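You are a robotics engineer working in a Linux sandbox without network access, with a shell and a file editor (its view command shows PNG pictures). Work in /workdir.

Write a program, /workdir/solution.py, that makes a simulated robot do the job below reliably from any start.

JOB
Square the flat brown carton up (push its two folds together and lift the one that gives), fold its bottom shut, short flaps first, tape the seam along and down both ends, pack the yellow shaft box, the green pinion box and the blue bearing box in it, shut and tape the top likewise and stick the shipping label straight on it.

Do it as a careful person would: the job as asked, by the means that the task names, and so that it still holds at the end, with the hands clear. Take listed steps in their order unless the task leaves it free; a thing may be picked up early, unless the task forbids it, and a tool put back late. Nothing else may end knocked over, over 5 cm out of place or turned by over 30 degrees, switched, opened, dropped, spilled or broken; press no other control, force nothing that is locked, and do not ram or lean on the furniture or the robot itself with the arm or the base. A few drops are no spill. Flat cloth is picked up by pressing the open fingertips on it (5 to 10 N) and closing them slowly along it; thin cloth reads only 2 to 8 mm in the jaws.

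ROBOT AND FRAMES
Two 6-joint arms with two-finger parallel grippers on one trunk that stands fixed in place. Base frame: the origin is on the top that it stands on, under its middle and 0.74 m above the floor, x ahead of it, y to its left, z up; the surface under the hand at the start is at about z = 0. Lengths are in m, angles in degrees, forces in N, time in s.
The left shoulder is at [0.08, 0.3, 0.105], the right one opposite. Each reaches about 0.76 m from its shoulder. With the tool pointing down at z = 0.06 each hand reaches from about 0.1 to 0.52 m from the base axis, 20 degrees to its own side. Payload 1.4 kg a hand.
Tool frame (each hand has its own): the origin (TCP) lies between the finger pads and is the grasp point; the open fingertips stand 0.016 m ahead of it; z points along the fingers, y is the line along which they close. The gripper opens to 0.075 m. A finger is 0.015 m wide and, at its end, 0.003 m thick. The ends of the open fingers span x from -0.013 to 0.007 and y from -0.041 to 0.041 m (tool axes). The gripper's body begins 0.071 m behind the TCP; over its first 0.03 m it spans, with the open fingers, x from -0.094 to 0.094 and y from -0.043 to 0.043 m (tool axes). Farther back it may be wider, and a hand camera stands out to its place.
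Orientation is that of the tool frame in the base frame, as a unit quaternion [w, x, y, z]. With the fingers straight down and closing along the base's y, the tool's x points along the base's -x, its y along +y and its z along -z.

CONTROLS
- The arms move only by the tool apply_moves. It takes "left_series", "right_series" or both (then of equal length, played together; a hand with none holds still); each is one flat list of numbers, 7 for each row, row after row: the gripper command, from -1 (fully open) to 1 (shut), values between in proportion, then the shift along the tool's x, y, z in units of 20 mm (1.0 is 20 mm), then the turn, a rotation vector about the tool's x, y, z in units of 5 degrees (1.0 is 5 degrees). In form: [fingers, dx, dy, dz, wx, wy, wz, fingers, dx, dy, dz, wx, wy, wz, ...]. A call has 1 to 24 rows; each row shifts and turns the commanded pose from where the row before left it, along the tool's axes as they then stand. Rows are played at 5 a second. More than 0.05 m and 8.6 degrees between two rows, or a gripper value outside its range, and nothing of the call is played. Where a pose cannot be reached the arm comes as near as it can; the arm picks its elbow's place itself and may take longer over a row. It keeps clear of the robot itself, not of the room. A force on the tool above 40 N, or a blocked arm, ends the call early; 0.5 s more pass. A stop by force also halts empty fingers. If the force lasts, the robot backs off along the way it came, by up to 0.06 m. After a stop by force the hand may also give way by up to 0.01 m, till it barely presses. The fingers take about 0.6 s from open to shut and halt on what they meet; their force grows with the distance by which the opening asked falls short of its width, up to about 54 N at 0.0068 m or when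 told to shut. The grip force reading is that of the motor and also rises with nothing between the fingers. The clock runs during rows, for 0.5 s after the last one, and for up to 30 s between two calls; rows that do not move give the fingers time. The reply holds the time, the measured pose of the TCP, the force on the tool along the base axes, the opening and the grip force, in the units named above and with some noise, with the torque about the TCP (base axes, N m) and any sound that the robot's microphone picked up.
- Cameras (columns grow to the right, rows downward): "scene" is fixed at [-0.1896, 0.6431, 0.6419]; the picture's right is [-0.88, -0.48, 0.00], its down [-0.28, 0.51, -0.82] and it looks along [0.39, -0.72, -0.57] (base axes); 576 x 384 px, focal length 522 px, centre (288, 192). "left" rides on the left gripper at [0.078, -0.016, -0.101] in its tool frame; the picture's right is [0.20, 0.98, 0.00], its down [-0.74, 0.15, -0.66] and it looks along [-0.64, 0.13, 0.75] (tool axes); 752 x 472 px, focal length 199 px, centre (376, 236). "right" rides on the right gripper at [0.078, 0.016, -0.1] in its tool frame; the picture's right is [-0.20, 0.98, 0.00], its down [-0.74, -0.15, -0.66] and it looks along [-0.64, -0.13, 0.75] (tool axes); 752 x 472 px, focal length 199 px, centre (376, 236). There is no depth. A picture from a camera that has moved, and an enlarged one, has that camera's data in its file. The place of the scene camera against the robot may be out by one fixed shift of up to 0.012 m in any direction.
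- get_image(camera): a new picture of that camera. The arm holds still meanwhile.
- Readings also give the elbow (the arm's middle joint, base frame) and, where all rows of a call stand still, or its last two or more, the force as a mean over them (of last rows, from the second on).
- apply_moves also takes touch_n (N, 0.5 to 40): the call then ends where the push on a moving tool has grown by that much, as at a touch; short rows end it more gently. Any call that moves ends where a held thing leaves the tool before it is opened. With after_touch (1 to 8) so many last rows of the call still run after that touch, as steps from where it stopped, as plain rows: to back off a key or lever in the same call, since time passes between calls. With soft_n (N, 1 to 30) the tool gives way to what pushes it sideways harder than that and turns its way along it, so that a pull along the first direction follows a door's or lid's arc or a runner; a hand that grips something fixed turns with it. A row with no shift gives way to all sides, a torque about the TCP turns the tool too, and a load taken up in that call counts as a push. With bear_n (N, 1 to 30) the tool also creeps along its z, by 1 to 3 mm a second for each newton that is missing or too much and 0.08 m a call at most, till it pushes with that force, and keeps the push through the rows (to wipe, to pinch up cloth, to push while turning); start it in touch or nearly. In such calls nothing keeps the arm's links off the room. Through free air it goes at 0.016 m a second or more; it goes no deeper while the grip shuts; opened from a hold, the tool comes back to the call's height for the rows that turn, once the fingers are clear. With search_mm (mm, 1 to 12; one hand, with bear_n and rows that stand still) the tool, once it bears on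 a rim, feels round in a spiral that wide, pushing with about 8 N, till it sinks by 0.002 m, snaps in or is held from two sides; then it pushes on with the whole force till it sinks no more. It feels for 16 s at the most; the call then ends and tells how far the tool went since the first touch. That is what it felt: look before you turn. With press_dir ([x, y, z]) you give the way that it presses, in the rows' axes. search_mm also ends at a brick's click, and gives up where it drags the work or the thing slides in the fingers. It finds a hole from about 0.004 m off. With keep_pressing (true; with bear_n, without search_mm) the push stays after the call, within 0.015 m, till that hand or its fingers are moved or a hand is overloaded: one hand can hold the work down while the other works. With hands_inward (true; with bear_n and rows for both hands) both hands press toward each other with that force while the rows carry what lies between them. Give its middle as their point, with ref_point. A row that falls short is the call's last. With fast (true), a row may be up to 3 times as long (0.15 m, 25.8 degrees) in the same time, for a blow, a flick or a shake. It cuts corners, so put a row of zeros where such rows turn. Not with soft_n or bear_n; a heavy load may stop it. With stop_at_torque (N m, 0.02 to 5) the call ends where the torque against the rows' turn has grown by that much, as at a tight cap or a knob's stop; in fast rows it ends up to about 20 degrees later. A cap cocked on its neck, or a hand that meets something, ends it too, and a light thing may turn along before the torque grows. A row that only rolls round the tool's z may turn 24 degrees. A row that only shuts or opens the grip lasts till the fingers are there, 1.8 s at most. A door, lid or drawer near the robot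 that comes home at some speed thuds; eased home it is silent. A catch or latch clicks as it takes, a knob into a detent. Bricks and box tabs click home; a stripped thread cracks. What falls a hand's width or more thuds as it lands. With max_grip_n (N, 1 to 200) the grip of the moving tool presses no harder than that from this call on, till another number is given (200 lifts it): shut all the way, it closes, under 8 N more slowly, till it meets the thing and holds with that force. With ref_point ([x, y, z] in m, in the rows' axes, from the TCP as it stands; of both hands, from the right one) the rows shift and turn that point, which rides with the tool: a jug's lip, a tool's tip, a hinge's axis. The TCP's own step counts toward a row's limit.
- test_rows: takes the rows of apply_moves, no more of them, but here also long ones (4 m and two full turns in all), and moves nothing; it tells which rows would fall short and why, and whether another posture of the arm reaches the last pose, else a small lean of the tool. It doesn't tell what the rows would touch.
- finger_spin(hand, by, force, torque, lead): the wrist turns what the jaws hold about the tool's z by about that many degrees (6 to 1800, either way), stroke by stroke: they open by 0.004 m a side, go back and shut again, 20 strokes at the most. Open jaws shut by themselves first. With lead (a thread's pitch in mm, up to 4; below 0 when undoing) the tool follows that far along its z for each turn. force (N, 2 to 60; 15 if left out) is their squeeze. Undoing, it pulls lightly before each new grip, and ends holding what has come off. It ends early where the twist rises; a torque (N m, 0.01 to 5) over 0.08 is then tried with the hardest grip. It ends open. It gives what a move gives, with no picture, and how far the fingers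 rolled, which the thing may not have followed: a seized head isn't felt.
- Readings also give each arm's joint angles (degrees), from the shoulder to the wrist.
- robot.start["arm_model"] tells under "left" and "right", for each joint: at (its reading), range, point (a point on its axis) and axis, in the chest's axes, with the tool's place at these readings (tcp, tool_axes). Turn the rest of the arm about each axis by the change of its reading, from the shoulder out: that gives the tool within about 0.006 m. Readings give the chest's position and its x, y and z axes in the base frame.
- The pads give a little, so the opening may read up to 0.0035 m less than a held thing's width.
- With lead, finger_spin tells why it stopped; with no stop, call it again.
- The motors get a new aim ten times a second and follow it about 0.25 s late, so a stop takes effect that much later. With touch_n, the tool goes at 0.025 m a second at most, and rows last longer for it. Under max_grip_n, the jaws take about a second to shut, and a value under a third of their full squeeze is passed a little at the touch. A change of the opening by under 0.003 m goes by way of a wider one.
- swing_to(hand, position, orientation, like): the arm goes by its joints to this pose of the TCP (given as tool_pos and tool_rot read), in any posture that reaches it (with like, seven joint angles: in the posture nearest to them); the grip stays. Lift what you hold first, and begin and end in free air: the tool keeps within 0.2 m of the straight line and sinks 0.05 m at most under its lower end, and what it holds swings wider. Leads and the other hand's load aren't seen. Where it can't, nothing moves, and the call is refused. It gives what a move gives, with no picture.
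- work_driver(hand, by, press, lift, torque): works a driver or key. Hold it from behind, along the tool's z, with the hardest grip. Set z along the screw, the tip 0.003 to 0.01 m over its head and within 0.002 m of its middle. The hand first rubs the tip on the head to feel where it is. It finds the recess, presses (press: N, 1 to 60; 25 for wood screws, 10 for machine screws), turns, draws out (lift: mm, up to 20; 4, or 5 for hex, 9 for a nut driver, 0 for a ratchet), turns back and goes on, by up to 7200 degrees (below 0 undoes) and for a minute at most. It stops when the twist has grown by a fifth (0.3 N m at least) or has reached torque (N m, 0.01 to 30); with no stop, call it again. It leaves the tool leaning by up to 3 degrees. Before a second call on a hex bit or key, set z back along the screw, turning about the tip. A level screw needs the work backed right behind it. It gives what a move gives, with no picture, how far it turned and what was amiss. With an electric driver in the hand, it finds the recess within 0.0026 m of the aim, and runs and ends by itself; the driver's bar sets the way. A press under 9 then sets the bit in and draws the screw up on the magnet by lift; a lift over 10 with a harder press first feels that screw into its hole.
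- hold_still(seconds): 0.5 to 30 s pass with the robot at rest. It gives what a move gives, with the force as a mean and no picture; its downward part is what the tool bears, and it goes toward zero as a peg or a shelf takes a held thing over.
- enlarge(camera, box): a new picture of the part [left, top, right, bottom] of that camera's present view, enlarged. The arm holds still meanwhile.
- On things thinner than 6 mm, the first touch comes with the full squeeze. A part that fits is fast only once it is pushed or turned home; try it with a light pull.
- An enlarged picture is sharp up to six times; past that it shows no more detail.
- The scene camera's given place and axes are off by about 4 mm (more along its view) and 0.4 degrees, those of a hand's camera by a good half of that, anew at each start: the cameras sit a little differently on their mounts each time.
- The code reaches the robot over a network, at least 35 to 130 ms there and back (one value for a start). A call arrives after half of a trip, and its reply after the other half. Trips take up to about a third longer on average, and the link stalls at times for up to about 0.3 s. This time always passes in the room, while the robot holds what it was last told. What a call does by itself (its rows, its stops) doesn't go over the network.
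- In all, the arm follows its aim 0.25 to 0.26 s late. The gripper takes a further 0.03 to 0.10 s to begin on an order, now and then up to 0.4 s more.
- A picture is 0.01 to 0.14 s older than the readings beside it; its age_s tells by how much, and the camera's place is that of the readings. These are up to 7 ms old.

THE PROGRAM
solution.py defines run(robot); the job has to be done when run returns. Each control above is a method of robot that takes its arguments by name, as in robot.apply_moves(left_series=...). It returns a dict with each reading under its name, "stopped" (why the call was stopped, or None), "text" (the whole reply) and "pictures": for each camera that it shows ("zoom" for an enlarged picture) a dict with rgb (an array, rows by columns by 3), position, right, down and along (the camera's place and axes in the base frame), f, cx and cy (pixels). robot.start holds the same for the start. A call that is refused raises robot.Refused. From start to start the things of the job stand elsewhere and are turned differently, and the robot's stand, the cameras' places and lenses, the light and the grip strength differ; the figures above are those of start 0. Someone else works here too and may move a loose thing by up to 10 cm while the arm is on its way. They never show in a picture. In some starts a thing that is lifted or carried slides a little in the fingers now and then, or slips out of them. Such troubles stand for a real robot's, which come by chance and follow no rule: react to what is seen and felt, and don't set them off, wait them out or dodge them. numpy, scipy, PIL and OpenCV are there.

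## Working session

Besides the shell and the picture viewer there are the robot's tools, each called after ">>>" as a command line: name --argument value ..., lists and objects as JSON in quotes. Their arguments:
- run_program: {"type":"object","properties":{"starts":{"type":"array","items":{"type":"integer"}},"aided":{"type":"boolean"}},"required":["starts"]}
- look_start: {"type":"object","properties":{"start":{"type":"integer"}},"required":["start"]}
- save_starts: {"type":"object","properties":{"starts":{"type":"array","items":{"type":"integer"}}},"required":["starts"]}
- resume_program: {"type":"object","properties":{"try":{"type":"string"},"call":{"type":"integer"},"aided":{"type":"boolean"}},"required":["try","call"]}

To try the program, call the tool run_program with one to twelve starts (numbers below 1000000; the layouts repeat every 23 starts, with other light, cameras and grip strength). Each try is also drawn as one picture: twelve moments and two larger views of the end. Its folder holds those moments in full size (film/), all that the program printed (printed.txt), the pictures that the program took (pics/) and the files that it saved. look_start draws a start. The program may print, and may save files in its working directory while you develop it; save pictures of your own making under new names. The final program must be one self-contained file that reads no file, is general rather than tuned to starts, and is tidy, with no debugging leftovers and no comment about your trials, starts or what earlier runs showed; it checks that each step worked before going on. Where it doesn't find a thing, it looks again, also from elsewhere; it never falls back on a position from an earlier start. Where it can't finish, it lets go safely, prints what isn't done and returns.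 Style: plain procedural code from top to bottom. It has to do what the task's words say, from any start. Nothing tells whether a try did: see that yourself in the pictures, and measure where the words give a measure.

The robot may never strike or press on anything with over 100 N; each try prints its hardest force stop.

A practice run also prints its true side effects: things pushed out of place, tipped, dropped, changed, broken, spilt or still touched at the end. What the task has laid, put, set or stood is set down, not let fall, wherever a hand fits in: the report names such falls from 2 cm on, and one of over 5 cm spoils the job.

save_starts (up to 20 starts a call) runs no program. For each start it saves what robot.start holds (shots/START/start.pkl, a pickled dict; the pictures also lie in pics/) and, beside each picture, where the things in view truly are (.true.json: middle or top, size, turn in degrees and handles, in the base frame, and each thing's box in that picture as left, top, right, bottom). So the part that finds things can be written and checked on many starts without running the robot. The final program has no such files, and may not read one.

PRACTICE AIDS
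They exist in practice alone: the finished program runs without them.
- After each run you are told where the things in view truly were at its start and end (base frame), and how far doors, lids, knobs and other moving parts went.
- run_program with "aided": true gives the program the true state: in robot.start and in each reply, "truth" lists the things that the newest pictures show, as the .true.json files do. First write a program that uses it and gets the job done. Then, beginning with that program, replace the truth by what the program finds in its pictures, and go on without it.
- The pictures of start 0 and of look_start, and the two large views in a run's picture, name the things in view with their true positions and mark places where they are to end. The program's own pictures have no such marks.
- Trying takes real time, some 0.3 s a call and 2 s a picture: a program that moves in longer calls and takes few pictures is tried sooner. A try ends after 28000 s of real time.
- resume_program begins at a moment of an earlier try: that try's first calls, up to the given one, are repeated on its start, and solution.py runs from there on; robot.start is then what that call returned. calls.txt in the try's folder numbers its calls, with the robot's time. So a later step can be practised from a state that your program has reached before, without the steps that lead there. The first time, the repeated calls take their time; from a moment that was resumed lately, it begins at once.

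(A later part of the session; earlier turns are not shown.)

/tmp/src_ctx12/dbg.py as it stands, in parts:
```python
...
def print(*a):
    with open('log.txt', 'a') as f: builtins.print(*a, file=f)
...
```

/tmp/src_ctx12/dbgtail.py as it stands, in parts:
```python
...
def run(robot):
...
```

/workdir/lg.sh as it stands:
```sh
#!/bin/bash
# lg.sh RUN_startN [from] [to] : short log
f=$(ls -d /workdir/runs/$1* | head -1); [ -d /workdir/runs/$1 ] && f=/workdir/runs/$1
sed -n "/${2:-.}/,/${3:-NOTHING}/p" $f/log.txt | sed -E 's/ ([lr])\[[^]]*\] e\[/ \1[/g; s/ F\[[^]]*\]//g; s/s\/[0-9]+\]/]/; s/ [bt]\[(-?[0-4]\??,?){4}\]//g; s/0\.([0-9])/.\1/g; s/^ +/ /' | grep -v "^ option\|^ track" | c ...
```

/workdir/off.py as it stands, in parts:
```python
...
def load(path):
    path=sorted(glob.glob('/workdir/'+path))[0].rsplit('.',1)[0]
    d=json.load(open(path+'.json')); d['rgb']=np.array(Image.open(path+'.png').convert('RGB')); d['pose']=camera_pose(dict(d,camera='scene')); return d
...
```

View /workdir/runs/071_start46/film.png

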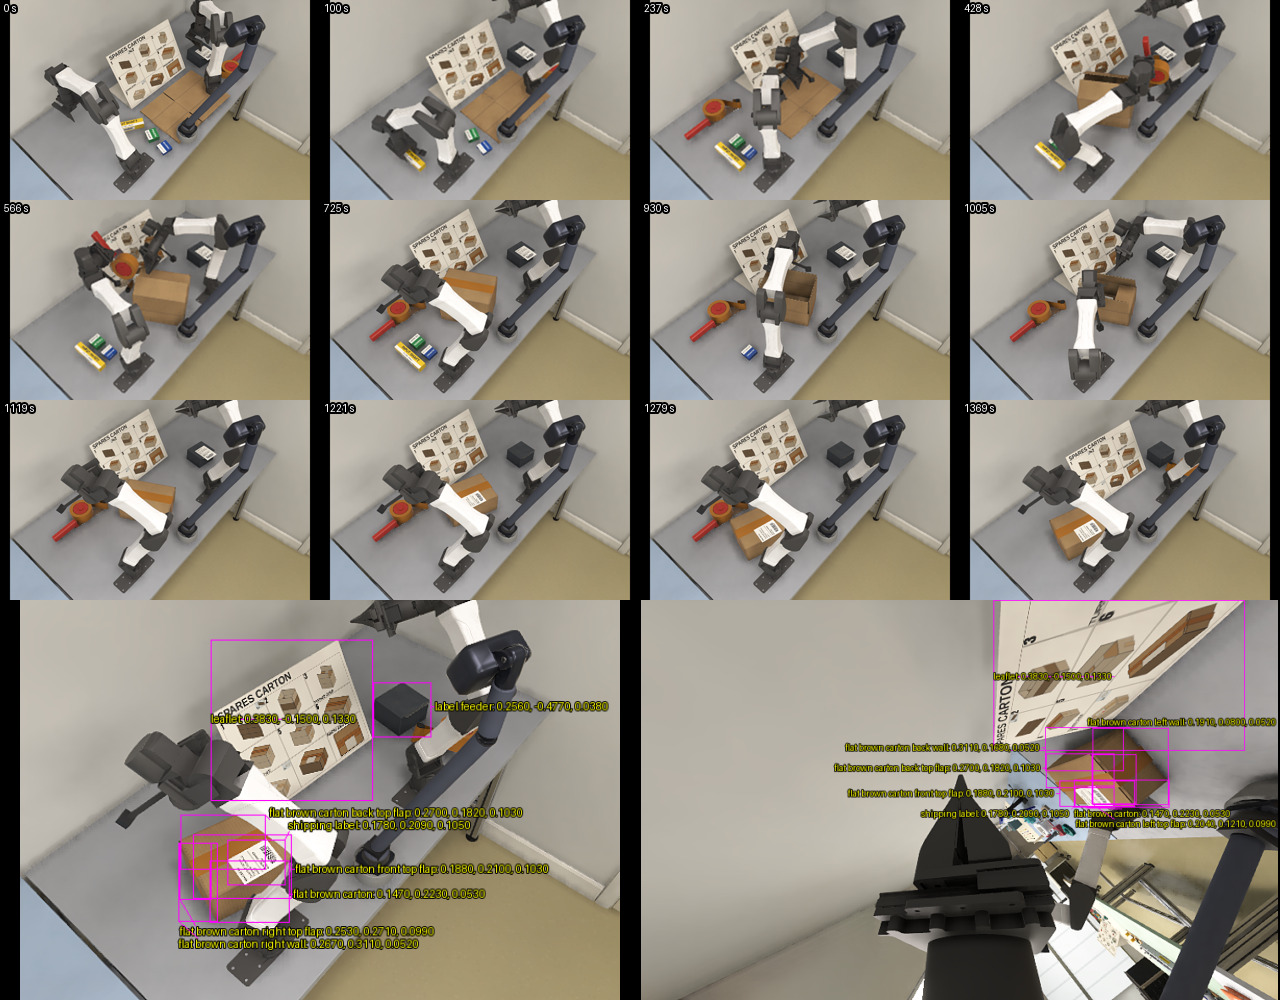

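```bash
cd /workdir; C=5000 ./sum.sh 071_start46 | cut -c1400-3600; cat tl.sh; grep -n "def gunlog" -A14 src/dbg.py; ./tl.sh 071_start46 1
```

```text
pe the bottom: the roller has run off the seam.;at tape_seam:2069 with_gun:2026 lay_tape:2001 roll:1962;tape #+..............;2  tape #+;stop: (right hand): the force on the tool passed its limit at 40 N (the readings are from af;label seen [106. 120.] [ 69. 105.] .0 7080;TEXT 1324 the right upper arm leant on something, up to 5 N;TEXT 1329 right hand out of reach, approached as far as the arm can: row 1 (row 1: the arm can't take that po;stop: out of reach, approached as far as the arm can: row 1 (row 1: the arm can't take that pose from this po;Done.;

#!/bin/bash
# tl.sh RUN_startN k : the k-th tape pass
./lg.sh $1 | awk -v k=$2 '/\] hold:/{if(!on){n++; on=1}} /tape laid|trouble/{on=0} on&&n==k' | grep "^#\|hold:\|stop" | sed -E 's/^#[0-9]+ d//; s/ err//; s/-0/0/g; s/rip, rip/rip/; s/ \| K.* b\[/ b[/; s/stopped in row [0-9]+ //; s/; the comm.*//' | tr '\n' ';'; echo
100:def gunlog(step):
101-    h=TAPER; S=seam_frame(); G=inv(S)@tool(h)@inv(STATE['gun hold']); t=truth().get('red tape gun'); c=true_carton()
102-    print(re.sub(r' +',' ',f"#{STATE['robot'].n} d{((G[:3,3]-(step[0],0,step[1]))*1000).round()} a{np.degrees(np.arctan2(-G[2,0],-G[0,0])):.0f} err{t and (1000*(at(inv(S),t['centre'])-at(G,(-.1415,.0505,0)))).round()} K{(at(inv(S),c['K'][:3,3])[:2]*1000).round()} {wrap(bearing(c['K'][:3,0])-bearing(S[:3,0]),180):.0f} {STATE['reply'].get('heard','')}".replace('. ',' ').replace('.]',']').replace('[ ','[')))
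103-PICS = []
104-_take = take
105-def take(camera, box=None):
106-    p = _take(camera, box); r = STATE['reply']
107-    c = true_carton() if STATE.get('truth') else {}
108-    PICS.append(dict({k: v for k, v in p.items() if np.size(v) < 50}, n=getattr(STATE['robot'], 'n', 0), tag=STATE.get('tag'), box=box, truth=truth(), carton=pickle.loads(pickle.dumps(c)),
109-                     reply={k: v for k, v in r.items() if k not in ('pictures', 'truth', 'text')}))
110-    return p
111-def true_pose(name, T=None):
112-    t = (T or SEEN).get({GUN: 'red tape gun'}.get(name, name))
113-    if not t: return None
114-    P = pose(t['centre'], rot(Z, t['yaw'] + 90 * (name in (LABEL, LEAFLET))))
[434] hold: r[29 46 72] 18d b[90,90,90,90];[ 1 8 -12] a78[-6 -32 -3] K[-3 1] 1 ;[ 1 2 -10] a78[-8 -31 -2] K[-3 1] 1 ;[ 6 1 -10] a79[-10 -31 -1] K[-3 1] 1 ;[10 1 -11] a79[-9 -31 -1] K[0 -2] 3 ;[10 -1 -8] a79[-9 -31 -1] K[0 -2] 3 ;[12 3 -15] a79[-10 -32 -1] K[2 -3] 4 ;[12 1 -13] a78[-10 -31 -1] K[2 -3] 4 ;[20 -3 -7] a79[-9 -31 -1] K[1 -3] 4 ;[20 -1 -14] a79[-11 -32 -1] K[1 -3] 4 ;[20 2 -19] a79[-10 -31 -2] K[1 -3] 4 ;[21 6 -24] a80[-10 -31 -3] K[1 -3] 4 ;[-10 -2 -9] a76[-11 -31 -2] K[1 -3] 4 ; stop: out of reach, approached as far as the arm can: row 3 (row 3: the arm would meet the other arm; short by .008 m and 2.0 deg;[-11 1 -12] a76[-11 -31 -1] K[1 -3] 4 ; stop: out of reach, approached as far as the arm can: row 1 (row 1: the arm would meet the other arm; short by .008 m and 2.0 deg;[-11 1 -12] a76[-11 -31 -1] K[1 -3] 4 ; stop: out of reach, approached as far as the arm can: row 1 (row 1: the arm would meet the other arm; short by .008 m and 1.0 deg;[-31 1 -12] a76[-11 -31 -1] K[1 -3] 4 ; stop: out of reach, approached as far as the arm can: row 1 (row 1: the arm would meet the other arm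; short by .009 m and 2.0 deg;[-31 1 -12] a76[-11 -31 -1] K[1 -3] 4 ; stop: out of reach, approached as far as the arm can: row 1 (row 1: the arm would meet the other arm; short by .015 m and 3.0 deg;[459] hold: r[-5 26 55] 13d w.0080 b[90,53,90,90];[-30 25 -46] a74[-10 -32 -6] K[36 1] 2 ;
```

```bash
cd /workdir; for k in 2 3 4 5; do ./tl.sh 071_start46 $k | cut -c1-900; echo; done; ./lg.sh 071_start46 | head -12 | cut -c1-200
```

```text
[540] hold: r[40 40 67] 18d b[90,90,90,80];[-26 -14 38] a71[-11 0 -8] K[-66 -21] 3 ;[-42 -7 42] a70[-11 0 -7] K[-66 -21] 3 ;[19 -6 42] a77[-9 0 -7] K[-66 -23] 3 ;[46 -4 42] a79[-8 -1 -5] K[-66 -23] 3 ;[46 -14 66] a78[-6 2 -4] K[-66 -24] 3 ;[58 5 18] a82[-8 2 -6] K[-66 -23] 3 ;[28 8 5] a78[-8 1 -6] K[-66 -22] 3 ;[29 8 4] a78[-7 1 -5] K[-66 -22] 3 ;[23 4 3] a78[-7 1 -4] K[-66 -22] 3 ;[559] hold: r[7 28 60] 14d b[90,90,90,90];[21 2 2] a77[-7 1 -3] K[-66 -21] 3 ;[20 1 1] a68[-7 0 -2] K[-66 -21] 3 ;[26 9 -30] a54[-6 -1 -3] K[-66 -22] 3 ;

[655] hold: r[32 41 72] 18d b[90,90,90,90];[-1 3 0] a77[-8 -5 -16] K[-4 -1] 1 ;[2 -1 1] a77[-10 -5 -15] K[-4 -1] 1 ;[6 1 1] a77[-12 -5 -14] K[-4 -1] 1 rip;[7 0 1] a77[-12 -4 -14] K[-3 -1] 1 ;[6 -3 5] a77[-11 -5 -14] K[-4 -1] 1 rip;[9 2 -3] a78[-12 -5 -14] K[-2 0] 1 rip;[9 1 -3] a77[-12 -4 -13] K[-2 0] 1 ;[13 -2 2] a78[-12 -5 -14] K[-2 0] 1 ;[35 0 3] a81[-10 -6 -14] K[-2 0] 1 ;[10 -5 12] a77[-9 -7 -13] K[-2 0] 1 ;[12 -4 11] a78[-9 -6 -12] K[-2 0] 1 ;[6 0 10] a78[-10 -6 -11] K[-2 0] 1 rip;[676] hold: r[11 28 59] 15d w.0080 b[90,90,90,90];[2 0 9] a77[-10 -6 -10] K[-2 0] 1 rip;[4 4 7] a68[-9 -7 -8] K[-2 0] 1 rip;[1 3 6] a54[-12 -7 -7] K[-2 0] 1 rip;[4 3 4] a40[-12 -9 -5] K[-2 0] 1 rip;[4 2 4] a35[-12 -9 -5] K[-2 0] 1 ;[5 -2 3] a33[-11 -9 -5] K[-2 0] 1 ;[6 -1 8] a29[-12 -9 -4] K[-2 0] 1 ;[3 0 5] a27[-8 -8 -5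] K[-2 0] 1 ;[3 2 9] a27[-7 -8 -6] K[-2 0] 1 ;[1 1 5] a44[-6 -7 -8] K[-2 0] 1 ;[3 1 7]

[765] hold: r[38 45 72] 19d b[90,90,90,90];[1 2 1] a77[-9 -3 -9] K[-3 -1] 2 ;[2 -1 2] a77[-9 -3 -9] K[-3 -1] 2 ;[6 -1 2] a78[-11 -4 -8] K[-3 -1] 2 rip;[6 -1 2] a78[-11 -3 -8] K[-3 -1] 2 ;[6 -3 7] a77[-10 -3 -7] K[-3 -1] 2 rip;[7 2 1] a77[-11 -4 -8] K[-3 -1] 2 rip;[16 0 7] a78[-11 -4 -8] K[-3 -1] 2 ;[7 -3 7] a77[-9 -4 -8] K[-3 -1] 2 ;[10 -1 5] a78[-9 -4 -6] K[-3 -1] 2 rip;[5 2 4] a78[-9 -5 -6] K[-3 -1] 2 rip;[784] hold: r[13 28 60] 14d w.0085 b[90,90,90,90];[2 0 3] a77[-8 -5 -4] K[-3 0] 2 rip;[0 5 2] a68[-7 -5 -3] K[-3 0] 2 rip;[-1 3 1] a54[-8 -6 -2] K[-3 0] 2 rip;[1 1 0] a40[-7 -8 -2] K[-3 0] 2 rip;[6 -1 -4] a36[-7 -7 -2] K[-3 0] 2 ;[5 -3 1] a33[-6 -7 -1] K[-3 0] 2 ;[3 -1 5] a29[-6 -7 -1] K[-3 0] 2 ;[-2 2 3] a25[-2 -6 -2] K[-3 0] 2 rip;[-3 1 5] a26[-1 -6 -3] K[-3 0] 2 rip;[-2 1 0] a44[-2 -6 -3] K[-3 0] 2 ;[-2 1 2] a51[-2 -6 -3] K[-3 0] 2 snap;[2 -3 3] a54[-6 -7 -2] K[-3 0] 2 ;[4 0 0] a58

[1051] hold: r[40 42 67] 17d b[90?,90?,90?,90?] t[90,90,90,90];[1 2 0] a77[-7 -1 -11] K[-3 0] 0 ;[1 -2 2] a77[-8 -1 -11] K[-3 0] 0 ;[5 -1 2] a77[-9 0 -9] K[-2 0] 0 rip;[5 0 2] a77[-8 -1 -9] K[-2 0] 0 ;[4 -1 7] a77[-8 -1 -9] K[-2 0] 0 rip;[7 4 -5] a78[-10 -1 -9] K[-1 0] 0 rip;[6 1 -4] a77[-9 0 -9] K[-1 0] -1 ;[19 -4 4] a78[-8 -1 -9] K[-1 0] 0 ;[7 -4 7] a77[-7 -2 -8] K[-1 0] 0 ;[11 -1 6] a78[-7 -1 -8] K[-1 0] 0 rip;[5 1 5] a78[-7 -2 -7] K[-1 0] 0 rip;[1072] hold: r[8 26 42] 11d w.0088 b[90?,90?,90?,90?] t[90,90,90,90];[3 1 4] a77[-7 -2 -5] K[-1 0] -1 rip;[1 3 3] a68[-7 -3 -5] K[-1 0] -1 rip;[-2 2 2] a54[-7 -3 -4] K[-1 0] -1 rip;[-1 2 1] a40[-8 -4 -2] K[-1 0] -1 rip;[2 0 1] a35[-7 -4 -3] K[-1 0] -1 ;[3 -1 -1] a33[-7 -5 -2] K[-1 0] -1 ;[4 -3 3] a29[-7 -5 -2] K[-1 0] -1 ;[0 0 4] a26[-3 -3 -3] K[-1 0] 0 rip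;[0 1 6] a27[-3 -3 -3] K[-1 0] 0 rip;[-1 2 1] a45[-3 -3 -4] K[-1 0] 0 snap, rip;[1 -1 4]

 calibration 2860 .75 [ .1 -0.   0.  -4.  -0.   3.3] [ .2  0.  -0.  -1.3 -1.4  2.6]
== call 68: calibrated
 marks ahead 1022
 saw leaflet 22 [ .39  -.152] .00 err [3 2] .1
 edge .642 1 .024
 saw tape gun 22 [ .127 -.389] .72 err [0 1] .1
 saw shipping label 22 [ .221 -.476] .84 err [-2 -4] 9.3
 saw yellow shaft box 22 [.246 .161] .86 err [1 2] -.4
 saw green pinion box 22 [.121 .123] .89 err [3 6] -.8
 saw blue bearing box 22 [.034 .134] .48 err [1 6] 83.1
 carton .96 c2 [ .115 -.148  .007] 86
 slots [np.float64(.02), np.float64(.59)]
```

```bash
cd /workdir; cat lg.sh; W=150 ./lg.sh 071_start46 | awk '/fold the bottom shut/{on=1} on' | grep -v "^#" | head -70 | cut -c1-150
```

```text
#!/bin/bash
# lg.sh RUN_startN [from] [to] : short log
f=$(ls -d /workdir/runs/$1* | head -1); [ -d /workdir/runs/$1 ] && f=/workdir/runs/$1
sed -n "/${2:-.}/,/${3:-NOTHING}/p" $f/log.txt | sed -E 's/ ([lr])\[[^]]*\] e\[/ \1[/g; s/ F\[[^]]*\]//g; s/s\/[0-9]+\]/]/; s/ [bt]\[(-?[0-4]\??,?){4}\]//g; s/0\.([0-9])/.\1/g; s/^ +/ /' | grep -v "^ option\|^ track" | cut -c1-${W:-130}
== call 266: fold the bottom shut
 saw tape gun left [.446 .161] .91 err [1 2] .2
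 settle left .011 1.5
[434] hold: r[29 46 72] 18d | K[.233 .016 .136] yaw-149 up-z~0 c89 b[90,90,90,90]
 TEXT 446 the right forearm leant on something, up to 5 N
 TEXT 446 the right forearm leant on something, up to 6 N
 TEXT 448 the right forearm leant on something, up to 5 N
 TEXT 449 left hand out of reach, approached as far as the arm can: row 3 (row 3: the arm would meet the other arm; short by .008 m and 2.0 degrees)
 stop: out of reach, approached as far as the arm can: row 3 (row 3: the arm would meet the other arm; short by .008 m and 2.0 degrees)
 TEXT 450 left hand out of reach, approached as far as the arm can: row 1 (row 1: the arm would meet the other arm; short by .008 m and 2.0 degrees)
 stop: out of reach, approached as far as the arm can: row 1 (row 1: the arm would meet the other arm; short by .008 m and 2.0 degrees)
 TEXT 450 left hand out of reach, approached as far as the arm can: row 1 (row 1: the arm would meet the other arm; short by .008 m and 1.0 degrees)
 stop: out of reach, approached as far as the arm can: row 1 (row 1: the arm would meet the other arm; short by .008 m and 1.0 degrees)
 TEXT 451 left hand out of reach, approached as far as the arm can: row 1 (row 1: the arm would meet the other arm; short by .009 m and 2.0 degrees)
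 stop: out of reach, approached as far as the arm can: row 1 (row 1: the arm would meet the other arm; short by .009 m and 2.0 degrees)
 TEXT 452 right hand out of reach, approached as far as the arm can: row 1 (row 1: the arm would meet the other arm; short by .015 m and 3.0 degrees)
 stop: out of reach, approached as far as the arm can: row 1 (row 1: the arm would meet the other arm; short by .015 m and 3.0 degrees)
 settle right .076 16.2
 settle right .036 12.3
[459] hold: r[-5 26 55] 13d w.0080 | K[.265 .033 .136] yaw-148 up-z~0 c89 b[90,53,90,90]
Could not tape the bottom: the roller has run off the seam.
 at tape_seam:2069 with_gun:2026 lay_tape:2001 roll:1962
== call 300: trouble
 saw tape gun left [.438 .152] .85 err [0 4] .6
 settle left .015 2.1
 settle right .033 6.8
 settle right .017 9.3
 carton .95 c87 err [2 1 0] [ 0  0 -2] c-2.2
 carton .99 c87 err [2 1 0] [ 0  0 -2] c-2.2
 pair 10 1761 cost .45 .23 room .171
[499] squeeze: l[-21 26 -16] 7d r[10 -11 -6] 3d | K[.274 .011 .137] yaw-152 up-z~1 c90 b[88,53,88,53]
[500] half: l[-18 25 -13] 7d r[13 -11 -6] 4d | K[.259 .008 .139] yaw-152 up-z~2 c91 b[88,53,88,53]
[502] carried: l[-17 24 -11] 7d r[14 -10 -6] 4d | K[.241 .005 .14 ] yaw-153 up-z~2 c91 b[88,53,88,53]
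 carton .96 c87 err [1 2 0] [ 0  0 -1] c-3.6
 carton .97 c87 err [1 2 0] [ 0  0 -1] c-3.6
[511] brought: | K[.239 .005 .137] yaw-153 up-z~0 c91 b[88,53,88,53]
 saw tape gun left [.438 .15 ] .86 err [0 2] .3
[540] hold: r[40 40 67] 18d | K[.191 -.041 .136] yaw-151 up-z~0 c90 b[90,90,90,80]
[559] hold: r[7 28 60] 14d | K[.191 -.041 .136] yaw-151 up-z~0 c90 b[90,90,90,90]
Could not tape the bottom: the roller has run off the seam.
 at tape_seam:2069 with_gun:2026 lay_tape:2001 roll:1962
== call 358: trouble
 saw tape gun left [.433 .157] .83 err [1 2] .1
 settle right .025 6.3
 settle right .008 4.3
 carton .95 c87 err [ 1 -2  0] [0 0 1] c-2.3
 flaps [90, 90, 90, 90] [90, 90, 90, 50] 1.3
 carton .96 c87 err [ 1 -1  0] [0 0 1] c-2.3
 pair 19 1770 cost .41 .41 room .171
[610] squeeze: l[-11 18 -18] 6d r[14 -12 -6] 5d | K[.193 -.051 .137] yaw-151 up-z~0 c90 b[88,53,88,53]
[612] half: l[-17 21 -19] 7d r[13 -12 -10] 5d | K[.216 -.024 .137] yaw-152 up-z~0 c90 b[88,53,88,53]
[614] carried: l[-19 23 -14] 7d r[13 -11 -9] 4d | K[.239 .004 .14 ] yaw-153 up-z~2 c90 b[88,53,88,53]
 carton .96 c87 err [3 3 0] [ 0  0 -1] c-2.6
 carton .97 c87 err [3 3 0] [ 0  0 -1] c-2.6
[623] brought: | K[.238 .004 .137] yaw-153 up-z~0 c90 b[88,53,88,53]
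 saw tape gun left [.432 .157] .87 err [1 2] -.0
[655] hold: r[32 41 72] 18d | K[.238 .004 .136] yaw-153 up-z~0 c90 b[90,90,90,90]
[676] hold: r[11 28 59] 15d w.0080 | K[.239 .006 .136] yaw-154 up-z~0 c90 b[90,90,90,90]
 saw tape gun left [.425 .15 ] .81 err [0 3] .0
== call 439: tape laid
 carton .96 c87 err [2 1 1] [ 0  0 -2] c-2.7
 carton .97 c87 err [2 1 1] [ 0  0 -2] c-2.7
 tape ############################################################################..............
 saw tape gun left [.424 .15 ] .85 err [0 2] -.3
[765] hold: r[38 45 72] 19d | K[.239 .005 .136] yaw-154 up-z~0 c90 b[90,90,90,90]
[784] hold: r[13 28 60] 14d w.0085 | K[.239 .006 .136] yaw-154 up-z~0 c90 b[90,90,90,90]
 saw tape gun left [.421 .151] .83 err [1 3] .0
== call 502: tape laid
 carton .96 c87 err [2 1 0] [ 0  0 -2] c-2.7
 carton .97 c87 err [2 1 1] [ 0  0 -2] c-2.7
```

```bash
cd /workdir; sed -n 1,298p src/see.py
```

```text
# ---------------------------------------------------------------- finding the loose things

BOXES = {"yellow shaft box": (0.165, 0.036, 0.034), "green pinion box": (0.054, 0.054, 0.03), "blue bearing box": (0.052, 0.052, 0.02)}
GUN, LABEL, LEAFLET = "tape gun", "shipping label", "leaflet"
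LABEL_SIZE, FEEDER_HEIGHT = np.array([0.1, 0.076, 0.0]), 0.075      # the label's x points on to its feeder

# For each thing: the height of its frame over the table, and its shape. The first part is the one to look out for.
LOOKS = {name: (size[2] / 2, [(cuboid(0, size), colour), (cuboid(0.5 * Z, (1, 1, 0)) * size, colour), (cuboid((0, -0.29, 0.5), (1, 0.42, 0)) * size, 0)])
         for (name, size), colour in zip(BOXES.items(), (YELLOW, GREEN, BLUE))}
LOOKS[GUN] = GUN_LEVEL, [(cylinder(ROLL_MIDDLE, HUB, 0.024, 0.026), RED),
                         (cuboid((HANDLE_ROOT + HANDLE_END) / 2, (0.1335, 0.022, 0.028)), RED),
                         (cylinder(0, ROLLER, -0.024, 0.024), ORANGE), (cylinder(0, ROLLER, 0.024, 0.026), 0),
                         (cylinder(ROLL_MIDDLE, ROLL, -0.024, 0.024), ORANGE), (cylinder(ROLL_MIDDLE, HUB, 0.024, 0.026), RED)]
LOOKS[LABEL] = FEEDER_HEIGHT, [(cuboid((0.037, 0, -0.0385), (0.11, 0.12, 0.073)), DARK), (cuboid(0, LABEL_SIZE), WHITE)]
PLACE = {}


def put(name, T):
    points = np.vstack([points for points, _ in LOOKS[name][1]])
    PLACE[name], WORLD[name] = T, [block(T @ pose((points.min(0) + points.max(0)) / 2), np.ptp(points, axis=0))]


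def likely_spots(colour, height, width, pictures, near, within):
    """Places where the pictures agree best that they show a patch of a colour."""
    steps = np.arange(-within, within, 0.005)
    spots = np.stack(np.meshgrid(near[0] + steps, near[1] + steps, height), -1)[:, :, 0]
    maps = [sampled(p, spots) for p in pictures]
    share = sum((m["colours"] & colour) > 0 for m in maps) / (0.5 + sum(m["seen"] > 0 for m in maps))
    reach = np.min([np.linalg.norm(spots - arm_base(hand), axis=-1) for hand in SIDE], 0)
    share = cv2.GaussianBlur(share, (0, 0), width / 0.015) * (reach < 0.62)
    for _ in range(3):
        if share.max() > 0.08:
            spot = spots.reshape(-1, 3)[share.argmax()]
            share = share * (np.linalg.norm(spots - spot, axis=-1) > max(0.07, width))
            yield spot


def match(name, pictures, spot):
    """The pose near a spot at which a thing fits the pictures best, and how well it does."""
    level, shape = LOOKS[name]
    key, colour, extent = shape[0][0].mean(0), shape[0][1], np.ptp(shape[0][0], axis=0)
    radius = 0.03 + extent[0] / 2 + max(np.linalg.norm(points - key, axis=1).max() for points, _ in shape)
    views = [view_of(p, spot, radius) for p in pictures]
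    views = sorted(views, key=lambda view: -view["sharp"] * np.count_nonzero(view["colours"][80:180, 80:180] & colour))[:5]
    # Glare tells nothing of the colour under it.
    views = [dict(view, edges=edges(view), seen=view["seen"] * ((view["colours"] != WHITE) | (name == LABEL))) for view in views]

    def lying(change):
        return moved(pose((*spot[:2], level)), change) @ pose(-key * (1, 1, 0))

    def merit(change):
        there = placed(lying(change), shape)
        return score(views, there) + 12 * sum(along_edges(view, there) for view in views)

    rough = []
    for quarter, along in zip(*grid(range(0, 360, 90), np.linspace(-0.25, 0.25, 3) * extent[0] if extent[0] > 0.15 else 0)):
        more, aside, yaw = grid((-0.015, 0, 0.015), (-0.015, 0, 0.015), quarter + np.arange(0, 90, 10))
        guesses = (along + more)[:, None] * heading(yaw) + aside[:, None] * heading(yaw + 90) + np.outer(yaw, Z)
        rough.append(climb(merit, guesses, (0.008, 0.008, 5), 4))
    if name in PLACE:
        rough.append(np.array([*(at(PLACE[name], key) - spot)[:2], bearing(PLACE[name][:3, 0])]))
    T = lying(max((climb(merit, [guess], (0.005, 0.005, 3), 10) for guess in rough[-1:] + sorted(rough, key=merit)[-3:]), key=merit))
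    return T, likeness(views, placed(T, shape), colour * (colour != DARK))


def spot_in(name, pictures, near, within):
    """Look for a thing in some pictures, and note its place if it is there."""
    found, best = None, 0.45
    level, ((points, colour), *_) = LOOKS[name]
    for spot in likely_spots(colour, level + points[:, 2].mean(), np.ptp(points[:, 1]), pictures, near, within):
        T, alike = match(name, pictures, spot)
        dbg_thing(name, T, alike, pictures)  # DBG
        if alike > best:
            found, best = T, alike
        if best > 0.65:
            break
    if found is not None:
        put(name, found)
    return found is not None


def search(name, hand, near):
    """Look for a thing round a place, from one side after the other."""
    inward = bearing(arm_base(hand) - near)
    for around, within in ((0, 0.2), (70, 0.25), (-70, 0.3), (180, 0.35)):
        pictures = [look(hand, near * (1, 1, 0) + 0.12 * heading(inward + around) + 0.3 * Z, near), scene_near(near, 2 * within)]
        if spot_in(name, pictures[:1], near, within) or spot_in(name, pictures[1:], near, within):
            return
    raise Trouble(f"the {name} is nowhere to be seen")


def still_there(name, hand):
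    """Look at a thing from where the hand is, else from elsewhere. Tells whether it has kept its place."""
    before = PLACE[name]
    near = at(before, LOOKS[name][1][0][0].mean(0))
    if not spot_in(name, [take(hand)], near, 0.12):
        here = AIM[hand]
        search(name, hand, near)
        travel(hand, here)
    return gap(PLACE[name], before)[0] < 0.02


def put_leaflet(T):
    PLACE[LEAFLET], WORLD[LEAFLET] = T, leaflet_blocks(T)


def see_leaflet(pictures, guesses):
    """Find the leaflet by its edges, near one of some poses."""
    middle = guesses[len(guesses) // 2]
    views = [view_of(p, middle[:3, 3] + 0.12 * Z, 0.35) for p in pictures]
    views = sorted(views, key=lambda view: -tally([view], shape_of(leaflet_blocks(middle)))[1])[:8]
    views = [dict(view, edges=edges(view)) for view in views]

    def merit(place):
        return sum(along_edges(view, shape_of(leaflet_blocks(flat_pose(*place)))) for view in views)

    around = np.column_stack(grid(np.linspace(-0.024, 0.024, 5), (-0.01, 0, 0.01), (-4, 0, 4)))
    places = np.vstack([(T[0, 3], T[1, 3], bearing(T[:3, 0])) + around for T in guesses])
    put_leaflet(flat_pose(*climb(merit, places, (0.006, 0.006, 2), 8)))
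    dbg_thing(LEAFLET, PLACE[LEAFLET], 0, pictures)  # DBG


def find_leaflet(pictures, marks):
    """If it stands ahead of the robot, its print gives many marks high over the table."""
    marks = marks[np.all(np.abs(marks - (0.4, 0, 0.19)) < (0.2, 0.5, 0.1), 1)]
    print("   marks ahead", len(marks))  # DBG
    if len(marks) > 50:
        normal = min(rot(Z, range(-30, 31)) @ rot(Y, LEAFLET_LEAN)[:, 0], key=lambda n: np.ptp(np.percentile(marks @ n, (15, 85))))
        board = leaflet_blocks(flat_pose(0, 0, bearing(normal)))[0][0]
        depth = (np.median(marks @ normal) - board[:3, 3] @ normal) / cos(LEAFLET_LEAN)
        sideways = np.median(marks @ board[:3, 1]) + np.linspace(-0.18, 0.18, 13)
        see_leaflet(pictures, flat_pose(0, 0, bearing(normal)) @ pose(depth * X + np.outer(sideways, Y)))


def table_edge(pictures, nearest):
    """A frame on the table's far edge, x outward: the line in the table's plane along which the pictures agree on an edge."""
    x, y = np.meshgrid(np.arange(0, 1, 0.004), np.arange(-0.6, 0.6, 0.01))
    steps, counts = 0, 0.5
    for p in pictures:
        hidden = painted(dict(p, seen=np.uint8(p["robot"])), shape_of(WORLD[LEAFLET], wider=0.01)) > 0 if LEAFLET in WORLD else False
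        strip = sampled(dict(p, robot=p["robot"] | hidden), np.stack([x, y, 0 * x], -1))
        seen = cv2.erode(strip["seen"], np.ones((5, 5))) > 0
        step = np.abs(np.gradient(cv2.GaussianBlur(np.log(strip["rgb"] + 20.0), (0, 0), 1), axis=1)).max(-1)
        steps, counts = steps + np.minimum(step, 0.06) * seen, counts + seen

    def agreement(line):
        columns = np.int32((line[0] - y[:, 0] * sin(line[1]) / cos(line[1])) / 0.004)
        return np.median((steps / counts)[range(len(y)), columns])

    ahead, yaw = max(zip(*grid(np.arange(nearest, 0.7, 0.004), range(-20, 21))), key=agreement)
    print("   edge", round(ahead, 3), yaw, round(agreement((ahead, yaw)), 3))  # DBG
    return flat_pose(ahead, 0, yaw)


def nearer_hand(place):
    return "left" if place[1] > 0 else "right"


def survey():
    """Learn the errors of the arms and the cameras, and where everything is. Behind the leaflet the table meets the wall."""
    WORLD["room"] = [block(pose((-0.3, 0, 0.13)), (0.42, 2, 0.27))]
    pictures, marks = look_round()
    mark("calibrated")  # DBG
    STATE["scene"] = take("scene")
    learn_tints(pictures + [STATE["scene"]])
    find_leaflet(pictures, marks)
    STATE["edge"] = table_edge(pictures, PLACE[LEAFLET][0, 3] + 0.1 if LEAFLET in PLACE else 0.26)
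    if LEAFLET in PLACE:
        WORLD["room"].append(block(STATE["edge"] @ pose(0.08 * X), (0.2, 3, 3)))
    if not spot_in(GUN, pictures, np.zeros(3), 0.9):
        raise Trouble("the tape gun is nowhere to be seen")
    gun = PLACE[GUN][:3, 3]
    STATE["packer"] = OTHER[nearer_hand(gun)]
    for name, hand, near in [(LABEL, nearer_hand(gun), gun)] + [(name, STATE["packer"], 0.2 * X) for name in BOXES]:
        if not spot_in(name, pictures, near, 0.4):
            search(name, hand, near)
    find_flat_carton(pictures)
    STATE.update(pusher=nearer_hand(CARTON["K"][:3, 0]), homes=dict(PLACE))


# ---------------------------------------------------------------- finding the carton

def carton_shape(**changes):
    return shape_of(carton_at(**changes), BROWN)


def carton_views(pictures, middle, radius):
    """Views of a place, less what the other things may hide."""
    views = [view_of(p, middle, radius) for p in pictures]
    for view in views:
        free = painted(view, shape_of(things("carton", "room"), wider=0.008)) == 0
        view.update(seen=view["seen"] * free, colours=view["colours"] * free)
    return views


def match_carton(views, reach, K, corner):
    """The pose and the corner angle, near those given, at which the carton's outline fits best, and how well it does."""
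    loose = not any(CARTON["bottom"][k] > 60 for k in (0, 2))

    def state(change):
        angle = np.clip(corner + change[3], *((2, 135) if loose else (87, 92)))
        return {"K": on_table(moved(K, change), corner=angle), "corner": angle}

    def merit(change):
        return score(views, carton_shape(**state(change)))

    guesses = np.random.default_rng(0).uniform(-1, 1, (int(3000 * reach), 4)) * (reach, reach, 600 * reach, 400 * reach)
    found = state(climb(merit, [np.zeros(4), *guesses], (0.012, 0.012, 5, 5)))
    return likeness(views, carton_shape(**found), BROWN), found


def see_flaps(views):
    """Correct the angles of the upper flaps where the outline clearly speaks against them, the worst one first."""
    end = upper_end()
    for _ in range(4):
        options = [CARTON[end]] + [[a if i == k else b for i, b in enumerate(CARTON[end])] for k in range(4) for a in (0, 25, 50, 90)]
        merits = np.array([score(views, carton_shape(**{end: angles})) for angles in options])
        if merits.max() < 1.012 * merits[0]:
            return
        print("      flaps", CARTON[end], options[merits.argmax()], (100 * merits.max() / merits[0] - 100).round(1))  # DBG
        set_carton(**{end: options[merits.argmax()]})
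        set_carton(**match_carton(views, 0.01, CARTON["K"], CARTON["corner"])[1])


def see_heading(scene):
    """From afar, the fixed camera tells better than the hands' cameras how the standing carton is turned.

    That takes a plain background."""
    K = CARTON["K"]
    alike, found = match_carton(carton_views([scene], K[:3, 3], 0.28), 0.01, K, CARTON["corner"])
    if alike > 0.8 and LEAFLET not in PLACE:
        set_carton(K=moved(K, (0, 0, 0.7 * np.clip(wrap(bearing(found["K"][:3, 0]) - bearing(K[:3, 0])), -7, 7))))
    dbg_carton(alike, CARTON)  # DBG


def carton_outline(scene):
    """Where the fixed camera shows card, and where it could, at and next to the carton."""
    view, = carton_views([scene], CARTON["K"][:3, 3], 0.32)
    near = cv2.dilate(painted(view, carton_shape()), np.ones((25, 25))) > 0
    contents = painted(view, [(at(PLACE[name], cuboid(0, np.add(size, 0.025))), 1) for name, size in BOXES.items()])
    arms = np.vstack([body_now(hand) for hand in SIDE])
    arms[:, 3] += 0.11 * arms[:, 2]         # Close to the camera, their outline is less sure.
    return view["colours"] & BROWN > 0, near & (contents == 0) & ~covered(view, arms) & (cv2.erode(view["seen"], np.ones((7, 7))) > 0)


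def carton_stayed():
    """Make sure that the fixed camera shows the carton as it did when that was last looked at."""
    (before, seen_before), (now, seen_now) = STATE["outline"], carton_outline(take("scene"))
    changed = cv2.erode(np.uint8((before ^ now) & seen_before & seen_now), np.ones((3, 3)))
    share = changed.sum() / (1000 + np.count_nonzero((before | now) & seen_before & seen_now))
    print(f"   stayed {share:.3f}", np.count_nonzero((before | now) & seen_before & seen_now)) if share > 0.004 else 0  # DBG
    if share > 0.04:
        raise Trouble("the carton has been moved")


def see_carton(*others):
    """Look where the carton is: about as it should be, or else at one of some other poses, each with its corner angle."""
    for reach in (0.02, 0.15):
        views = carton_views(overview(), CARTON["K"][:3, 3], 0.27 + reach / 2)
        alike, found = max((match_carton(views, reach, *guess) for guess in ((CARTON["K"], CARTON["corner"]), *others)), key=lambda fit: fit[0])
        dbg_carton(alike, found)  # DBG
        if alike > (0.87 if reach < 0.1 else 0.75):
            set_carton(**found)
            scene = take("scene")
            if abs(CARTON["K"][2, 2]) > 0.9:
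                see_flaps(views)
                see_heading(scene)
            STATE["outline"] = carton_outline(scene)
            return
    raise Trouble("the carton can't be made out")


def slots_show(pictures, K):
    """How much darker it is where the slots between the upper flaps of a flat carton would be."""
    x, z = np.meshgrid(np.linspace(-0.055, -0.015, 41), [s * v for s in (1, -1) for v in np.linspace(0.065, 0.125, 10)])
    depths = [0.0]
    for p in pictures:
        strip = sampled(p, at(K, np.stack([x, 0 * x - 0.006, z], -1)))
        rows = strip["rgb"][strip["seen"].all(1)][..., 0] + 1.0
        depths += list(1 - rows.min(1) / np.median(rows, 1))
    return np.mean(depths)


def find_flat_carton(pictures):
    """Find it by its outline. The fold that rises is the one farther from the slots."""
    for spot in likely_spots(BROWN, 0.01, 0.25, pictures, 0.2 * X, 0.7):
        views = sorted(carton_views(pictures, spot, 0.32), key=lambda view: -np.count_nonzero(view["colours"] & BROWN))[:8]
        set_carton(K=pose(spot, rot(X, -90)))
        rough = max((moved(CARTON["K"], (0, 0, yaw)) for yaw in range(0, 180, 10)), key=lambda K: score(views, carton_shape(K=K)))
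        alike, found = match_carton(views, 0.04, rough, 2)
        dbg_carton(alike, found); print("   slots", [slots_show(pictures, moved(found["K"], (0, 0, a))).round(2) for a in (0, 180)])  # DBG
        if alike > 0.7:
            set_carton(K=max((moved(found["K"], (0, 0, yaw)) for yaw in (0, 180)), key=lambda K: slots_show(pictures, K)))
            STATE["outline"] = carton_outline(take("scene"))
            return
    raise Trouble("the flat carton is nowhere to be seen")
```

```bash
cd /workdir; for d in runs/06[6-9]* runs/07*; do echo -n "$(basename $d|sed 's/start//'): "; ./lg.sh $(basename $d) | awk '/\] hold:/{if(!on){on=1;c=0}} /tape laid|trouble/{on=0} on&&/^#/{c++; if(c==1)print}' | sed -E 's/.*err//; s/ K.*//' | tr '\n' ' '; echo; done | awk 'NF>1'; for k in 1 2 3 4; do ./tl.sh 071_start27 $k | cut -c1-620; echo; done
```

```text
067_10: [-7 -2 -7] [-5 -1 -5] [-5 -2 -7] [-6 -7 -13] 
067_11: [-6 -2 -8] [-6 -3 -9] [-6 0 -12] 
067_14: [-12 5 -12] [-9 6 -7] 
067_15: [-7 2 -7] [-5 2 -11] 
067_7: [-11 3 -10] [-12 1 -10] [-13 5 -13] 
068_16: [-7 5 -10] [-6 4 -9] [-4 4 -8] [-5 5 -9] 
068_18: [-6 8 -8] [-5 2 -7] [-5 -1 -7] 
068_19: [-3 0 -6] [-2 -19 -4] [-1 0 -1] 
068_20: [-6 -0 -7] [-3 -0 -7] 
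068_21: [-11 5 -9] [-9 6 -10] 
068_22: [-4 3 -6] [-4 3 -7] 
069_12: [-5 -5 -10] [-5 -7 -9] 
069_18: [-6 4 -5] [-5 4 -6] 
069_9: [-5 2 -14] [-4 -3 -8] 
070_23: [-7 0 -11] 
070_24: [-3 3 -4] [-4 5 -4] 
070_30: [-12 4 -11] [-9 -1 -10] 
070_33: [-7 -3 -10] [-6 -4 -11] 
070_35: [-5 3 -7] 
071_27: [-4 -2 -6] [-4 -2 -6] [-5 -2 -7] [-4 -4 -8] [-2 -4 -6] 
071_28: [-5 6 -8] [-3 7 -9] 
071_39: [-6 6 -6] [-5 5 -7] [-5 2 -6] 
071_46: [-6 -32 -3] [-11 -0 -8] [-8 -5 -16] [-9 -3 -9] [-7 -1 -11] 
071_48: [-2 -5 -4] [-3 -2 -3] [-3 -12 -9] [-2 -6 -5] 
071_58: [-6 -3 -10] [-5 -3 -10] 
[370] hold: r[31 49 71] 19d b[90,90,90,90] t[0?,5,1,-2];[-2 4 1] a77[-4 -2 -6] K[-6 -13] 0 ;[-2 1 3] a77[-5 -2 -5] K[-6 -13] 0 ;[1 1 2] a78[-7 -2 -5] K[-6 -14] 0 ;[1 1 2] a78[-6 -2 -5] K[-6 -14] 0 ;[1 0 1] a78[-6 -1 -4] K[-6 -14] 0 rip;[2 3 -7] a78[-7 -1 -5] K[-6 -14] 0 ;[2 2 -5] a79[-6 -1 -5] K[-6 -14] 0 ;[23 0 1] a81[-5 -2 -5] K[-6 -14] 0 ;[-1 -3 3] a78[-5 -2 -5] K[-6 -14] 0 ;[-1 0 1] a77[-3 -2 -3] K[-7 -14] 0 snap, rip;[-6 -1 0] a78[-4 -2 -2] K[-7 -14] 0 rip;[391] hold: r[8 26 59] 14d w.0082 b[90,90,90,90];[-3 0 0] a78[-4 -2 -2] K[-6 -12] 0 rip;[-6 1 0] a68[-5 -1 -1] K[-6 -12] 0 rip;[-8 0 -1] a54[-5 -1 0] K[-6

[485] hold: r[28 40 72] 18d b[90,90,90,90];[-2 5 -1] a78[-4 -2 -6] K[-5 -5] 0 ;[-1 0 0] a78[-5 -1 -7] K[-5 -5] 0 ;[7 0 -1] a79[-6 -1 -5] K[1 -8] 3 rip;[9 0 0] a79[-6 -2 -6] K[2 -9] 3 ;[9 0 2] a78[-6 -2 -5] K[2 -9] 3 ;[11 3 -5] a79[-6 -1 -5] K[ 3 -10] 3 ;[12 1 -3] a78[-6 -1 -6] K[ 3 -10] 3 ;[17 -1 1] a79[-6 -1 -5] K[2 -9] 3 ;[38 4 -4] a82[-5 -1 -6] K[0 -8] 3 ;[11 -3 4] a78[-4 -2 -6] K[-1 -8] 3 ;[9 -2 2] a78[-2 -2 -4] K[-1 -8] 3 snap, rip;[4 1 1] a78[-5 -1 -3] K[-1 -8] 3 ;[508] hold: r[5 25 58] 13d b[90,90,90,90];[4 0 1] a78[-4 0 -3] K[-1 -8] 3 rip;[3 1 0] a69[-5 0 -1] K[-1 -8] 3 rip;[2 1 0] a54[-5 -1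 -1] K[-1 -8] 

[603] hold: r[31 40 72] 18d b[90,90,90,90];[-2 4 -1] a77[-5 -2 -7] K[-4 -4] 0 ;[1 2 -1] a78[-4 -2 -6] K[-4 -4] 0 ;[6 2 -1] a79[-7 -2 -6] K[-2 -5] 0 rip;[12 0 0] a79[-7 -2 -5] K[3 -9] 3 ;[11 -1 1] a79[-6 -2 -5] K[ 3 -10] 3 ;[13 4 -6] a79[-7 -2 -6] K[ 4 -10] 3 ;[14 1 -3] a78[-7 -1 -6] K[ 4 -10] 3 ;[18 -1 0] a79[-6 -2 -6] K[ 3 -10] 3 ;[36 2 -3] a82[-5 -1 -5] K[1 -9] 3 ;[10 -4 4] a78[-4 -2 -5] K[0 -8] 3 ;[10 -2 2] a78[-5 -2 -4] K[0 -8] 3 snap, rip;[6 0 1] a78[-4 -2 -3] K[0 -8] 3 rip;[625] hold: r[4 25 57] 13d b[90,90,90,90];[6 1 1] a78[-4 -1 -3] K[0 -8] 3 rip;[3 1 0] a68[-5 -1 -1] K[0 -8] 3 rip;[2 0 -1] a54[-6 0 0] K

[750] hold: r[31 42 70] 19d b[90,90,90,90];[-2 5 0] a77[-4 -4 -8] K[-4 -3] 1 ;[0 1 0] a78[-4 -4 -7] K[-4 -3] 1 rip;[3 1 -1] a78[-7 -3 -6] K[-4 -3] 1 ;[2 1 -1] a78[-6 -3 -6] K[-4 -3] 1 ;[2 0 0] a78[-6 -3 -6] K[-4 -3] 1 rip;[3 4 -6] a79[-6 -3 -6] K[-4 -3] 1 rip;[4 -2 0] a78[-6 -3 -7] K[-4 -3] 1 ;[18 -2 2] a81[-6 -3 -6] K[-4 -3] 1 ;[-1 -3 5] a77[-4 -3 -6] K[-4 -3] 1 ;[-1 -2 3] a77[-4 -4 -4] K[-4 -3] 1 rip;[-6 1 2] a78[-4 -3 -3] K[-4 -3] 1 rip;[771] hold: r[8 24 60] 14d w.0088 b[90,90,90,90];[-6 1 2] a78[-5 -3 -3] K[-4 -3] 1 rip;[-7 1 1] a69[-5 -2 -3] K[-4 -3] 1 rip;[-9 0 1] a54[-5 -2 -2] K[-4 -3] 1 rip;[-10 0 0] a40
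```

```bash
cd /workdir; python3 - <<'E'
exec(open('off.py').read())
S=pickle.load(open('runs/071_start27/snaps.pkl','rb')); print(sorted(S)[:3],len(S))
import subprocess
print(subprocess.run("./lg.sh 071_start27 | grep -A1 'hold:' | cut -c1-12 | tr '\n' ' '",shell=True,capture_output=True,text=True).stdout)
E
```

```text
[0, 1, 2] 707
[370] hold:  #227 d[-2 4  -- [391] hold:  #241 d[-3 -0 -- [485] hold:  #292 d[-2 5  -- [508] hold:  #307 d[4 -0  -- [603] hold:  #358 d[-2 4  -- [625] hold:  #373 d[6 1 1 -- [750] hold:  #445 d[-2 5  -- [771] hold:  #459 d[-6 1  -- [1060] hold: #612 d[-4 2  -- [1082] hold: #626 d[-6 1  
```

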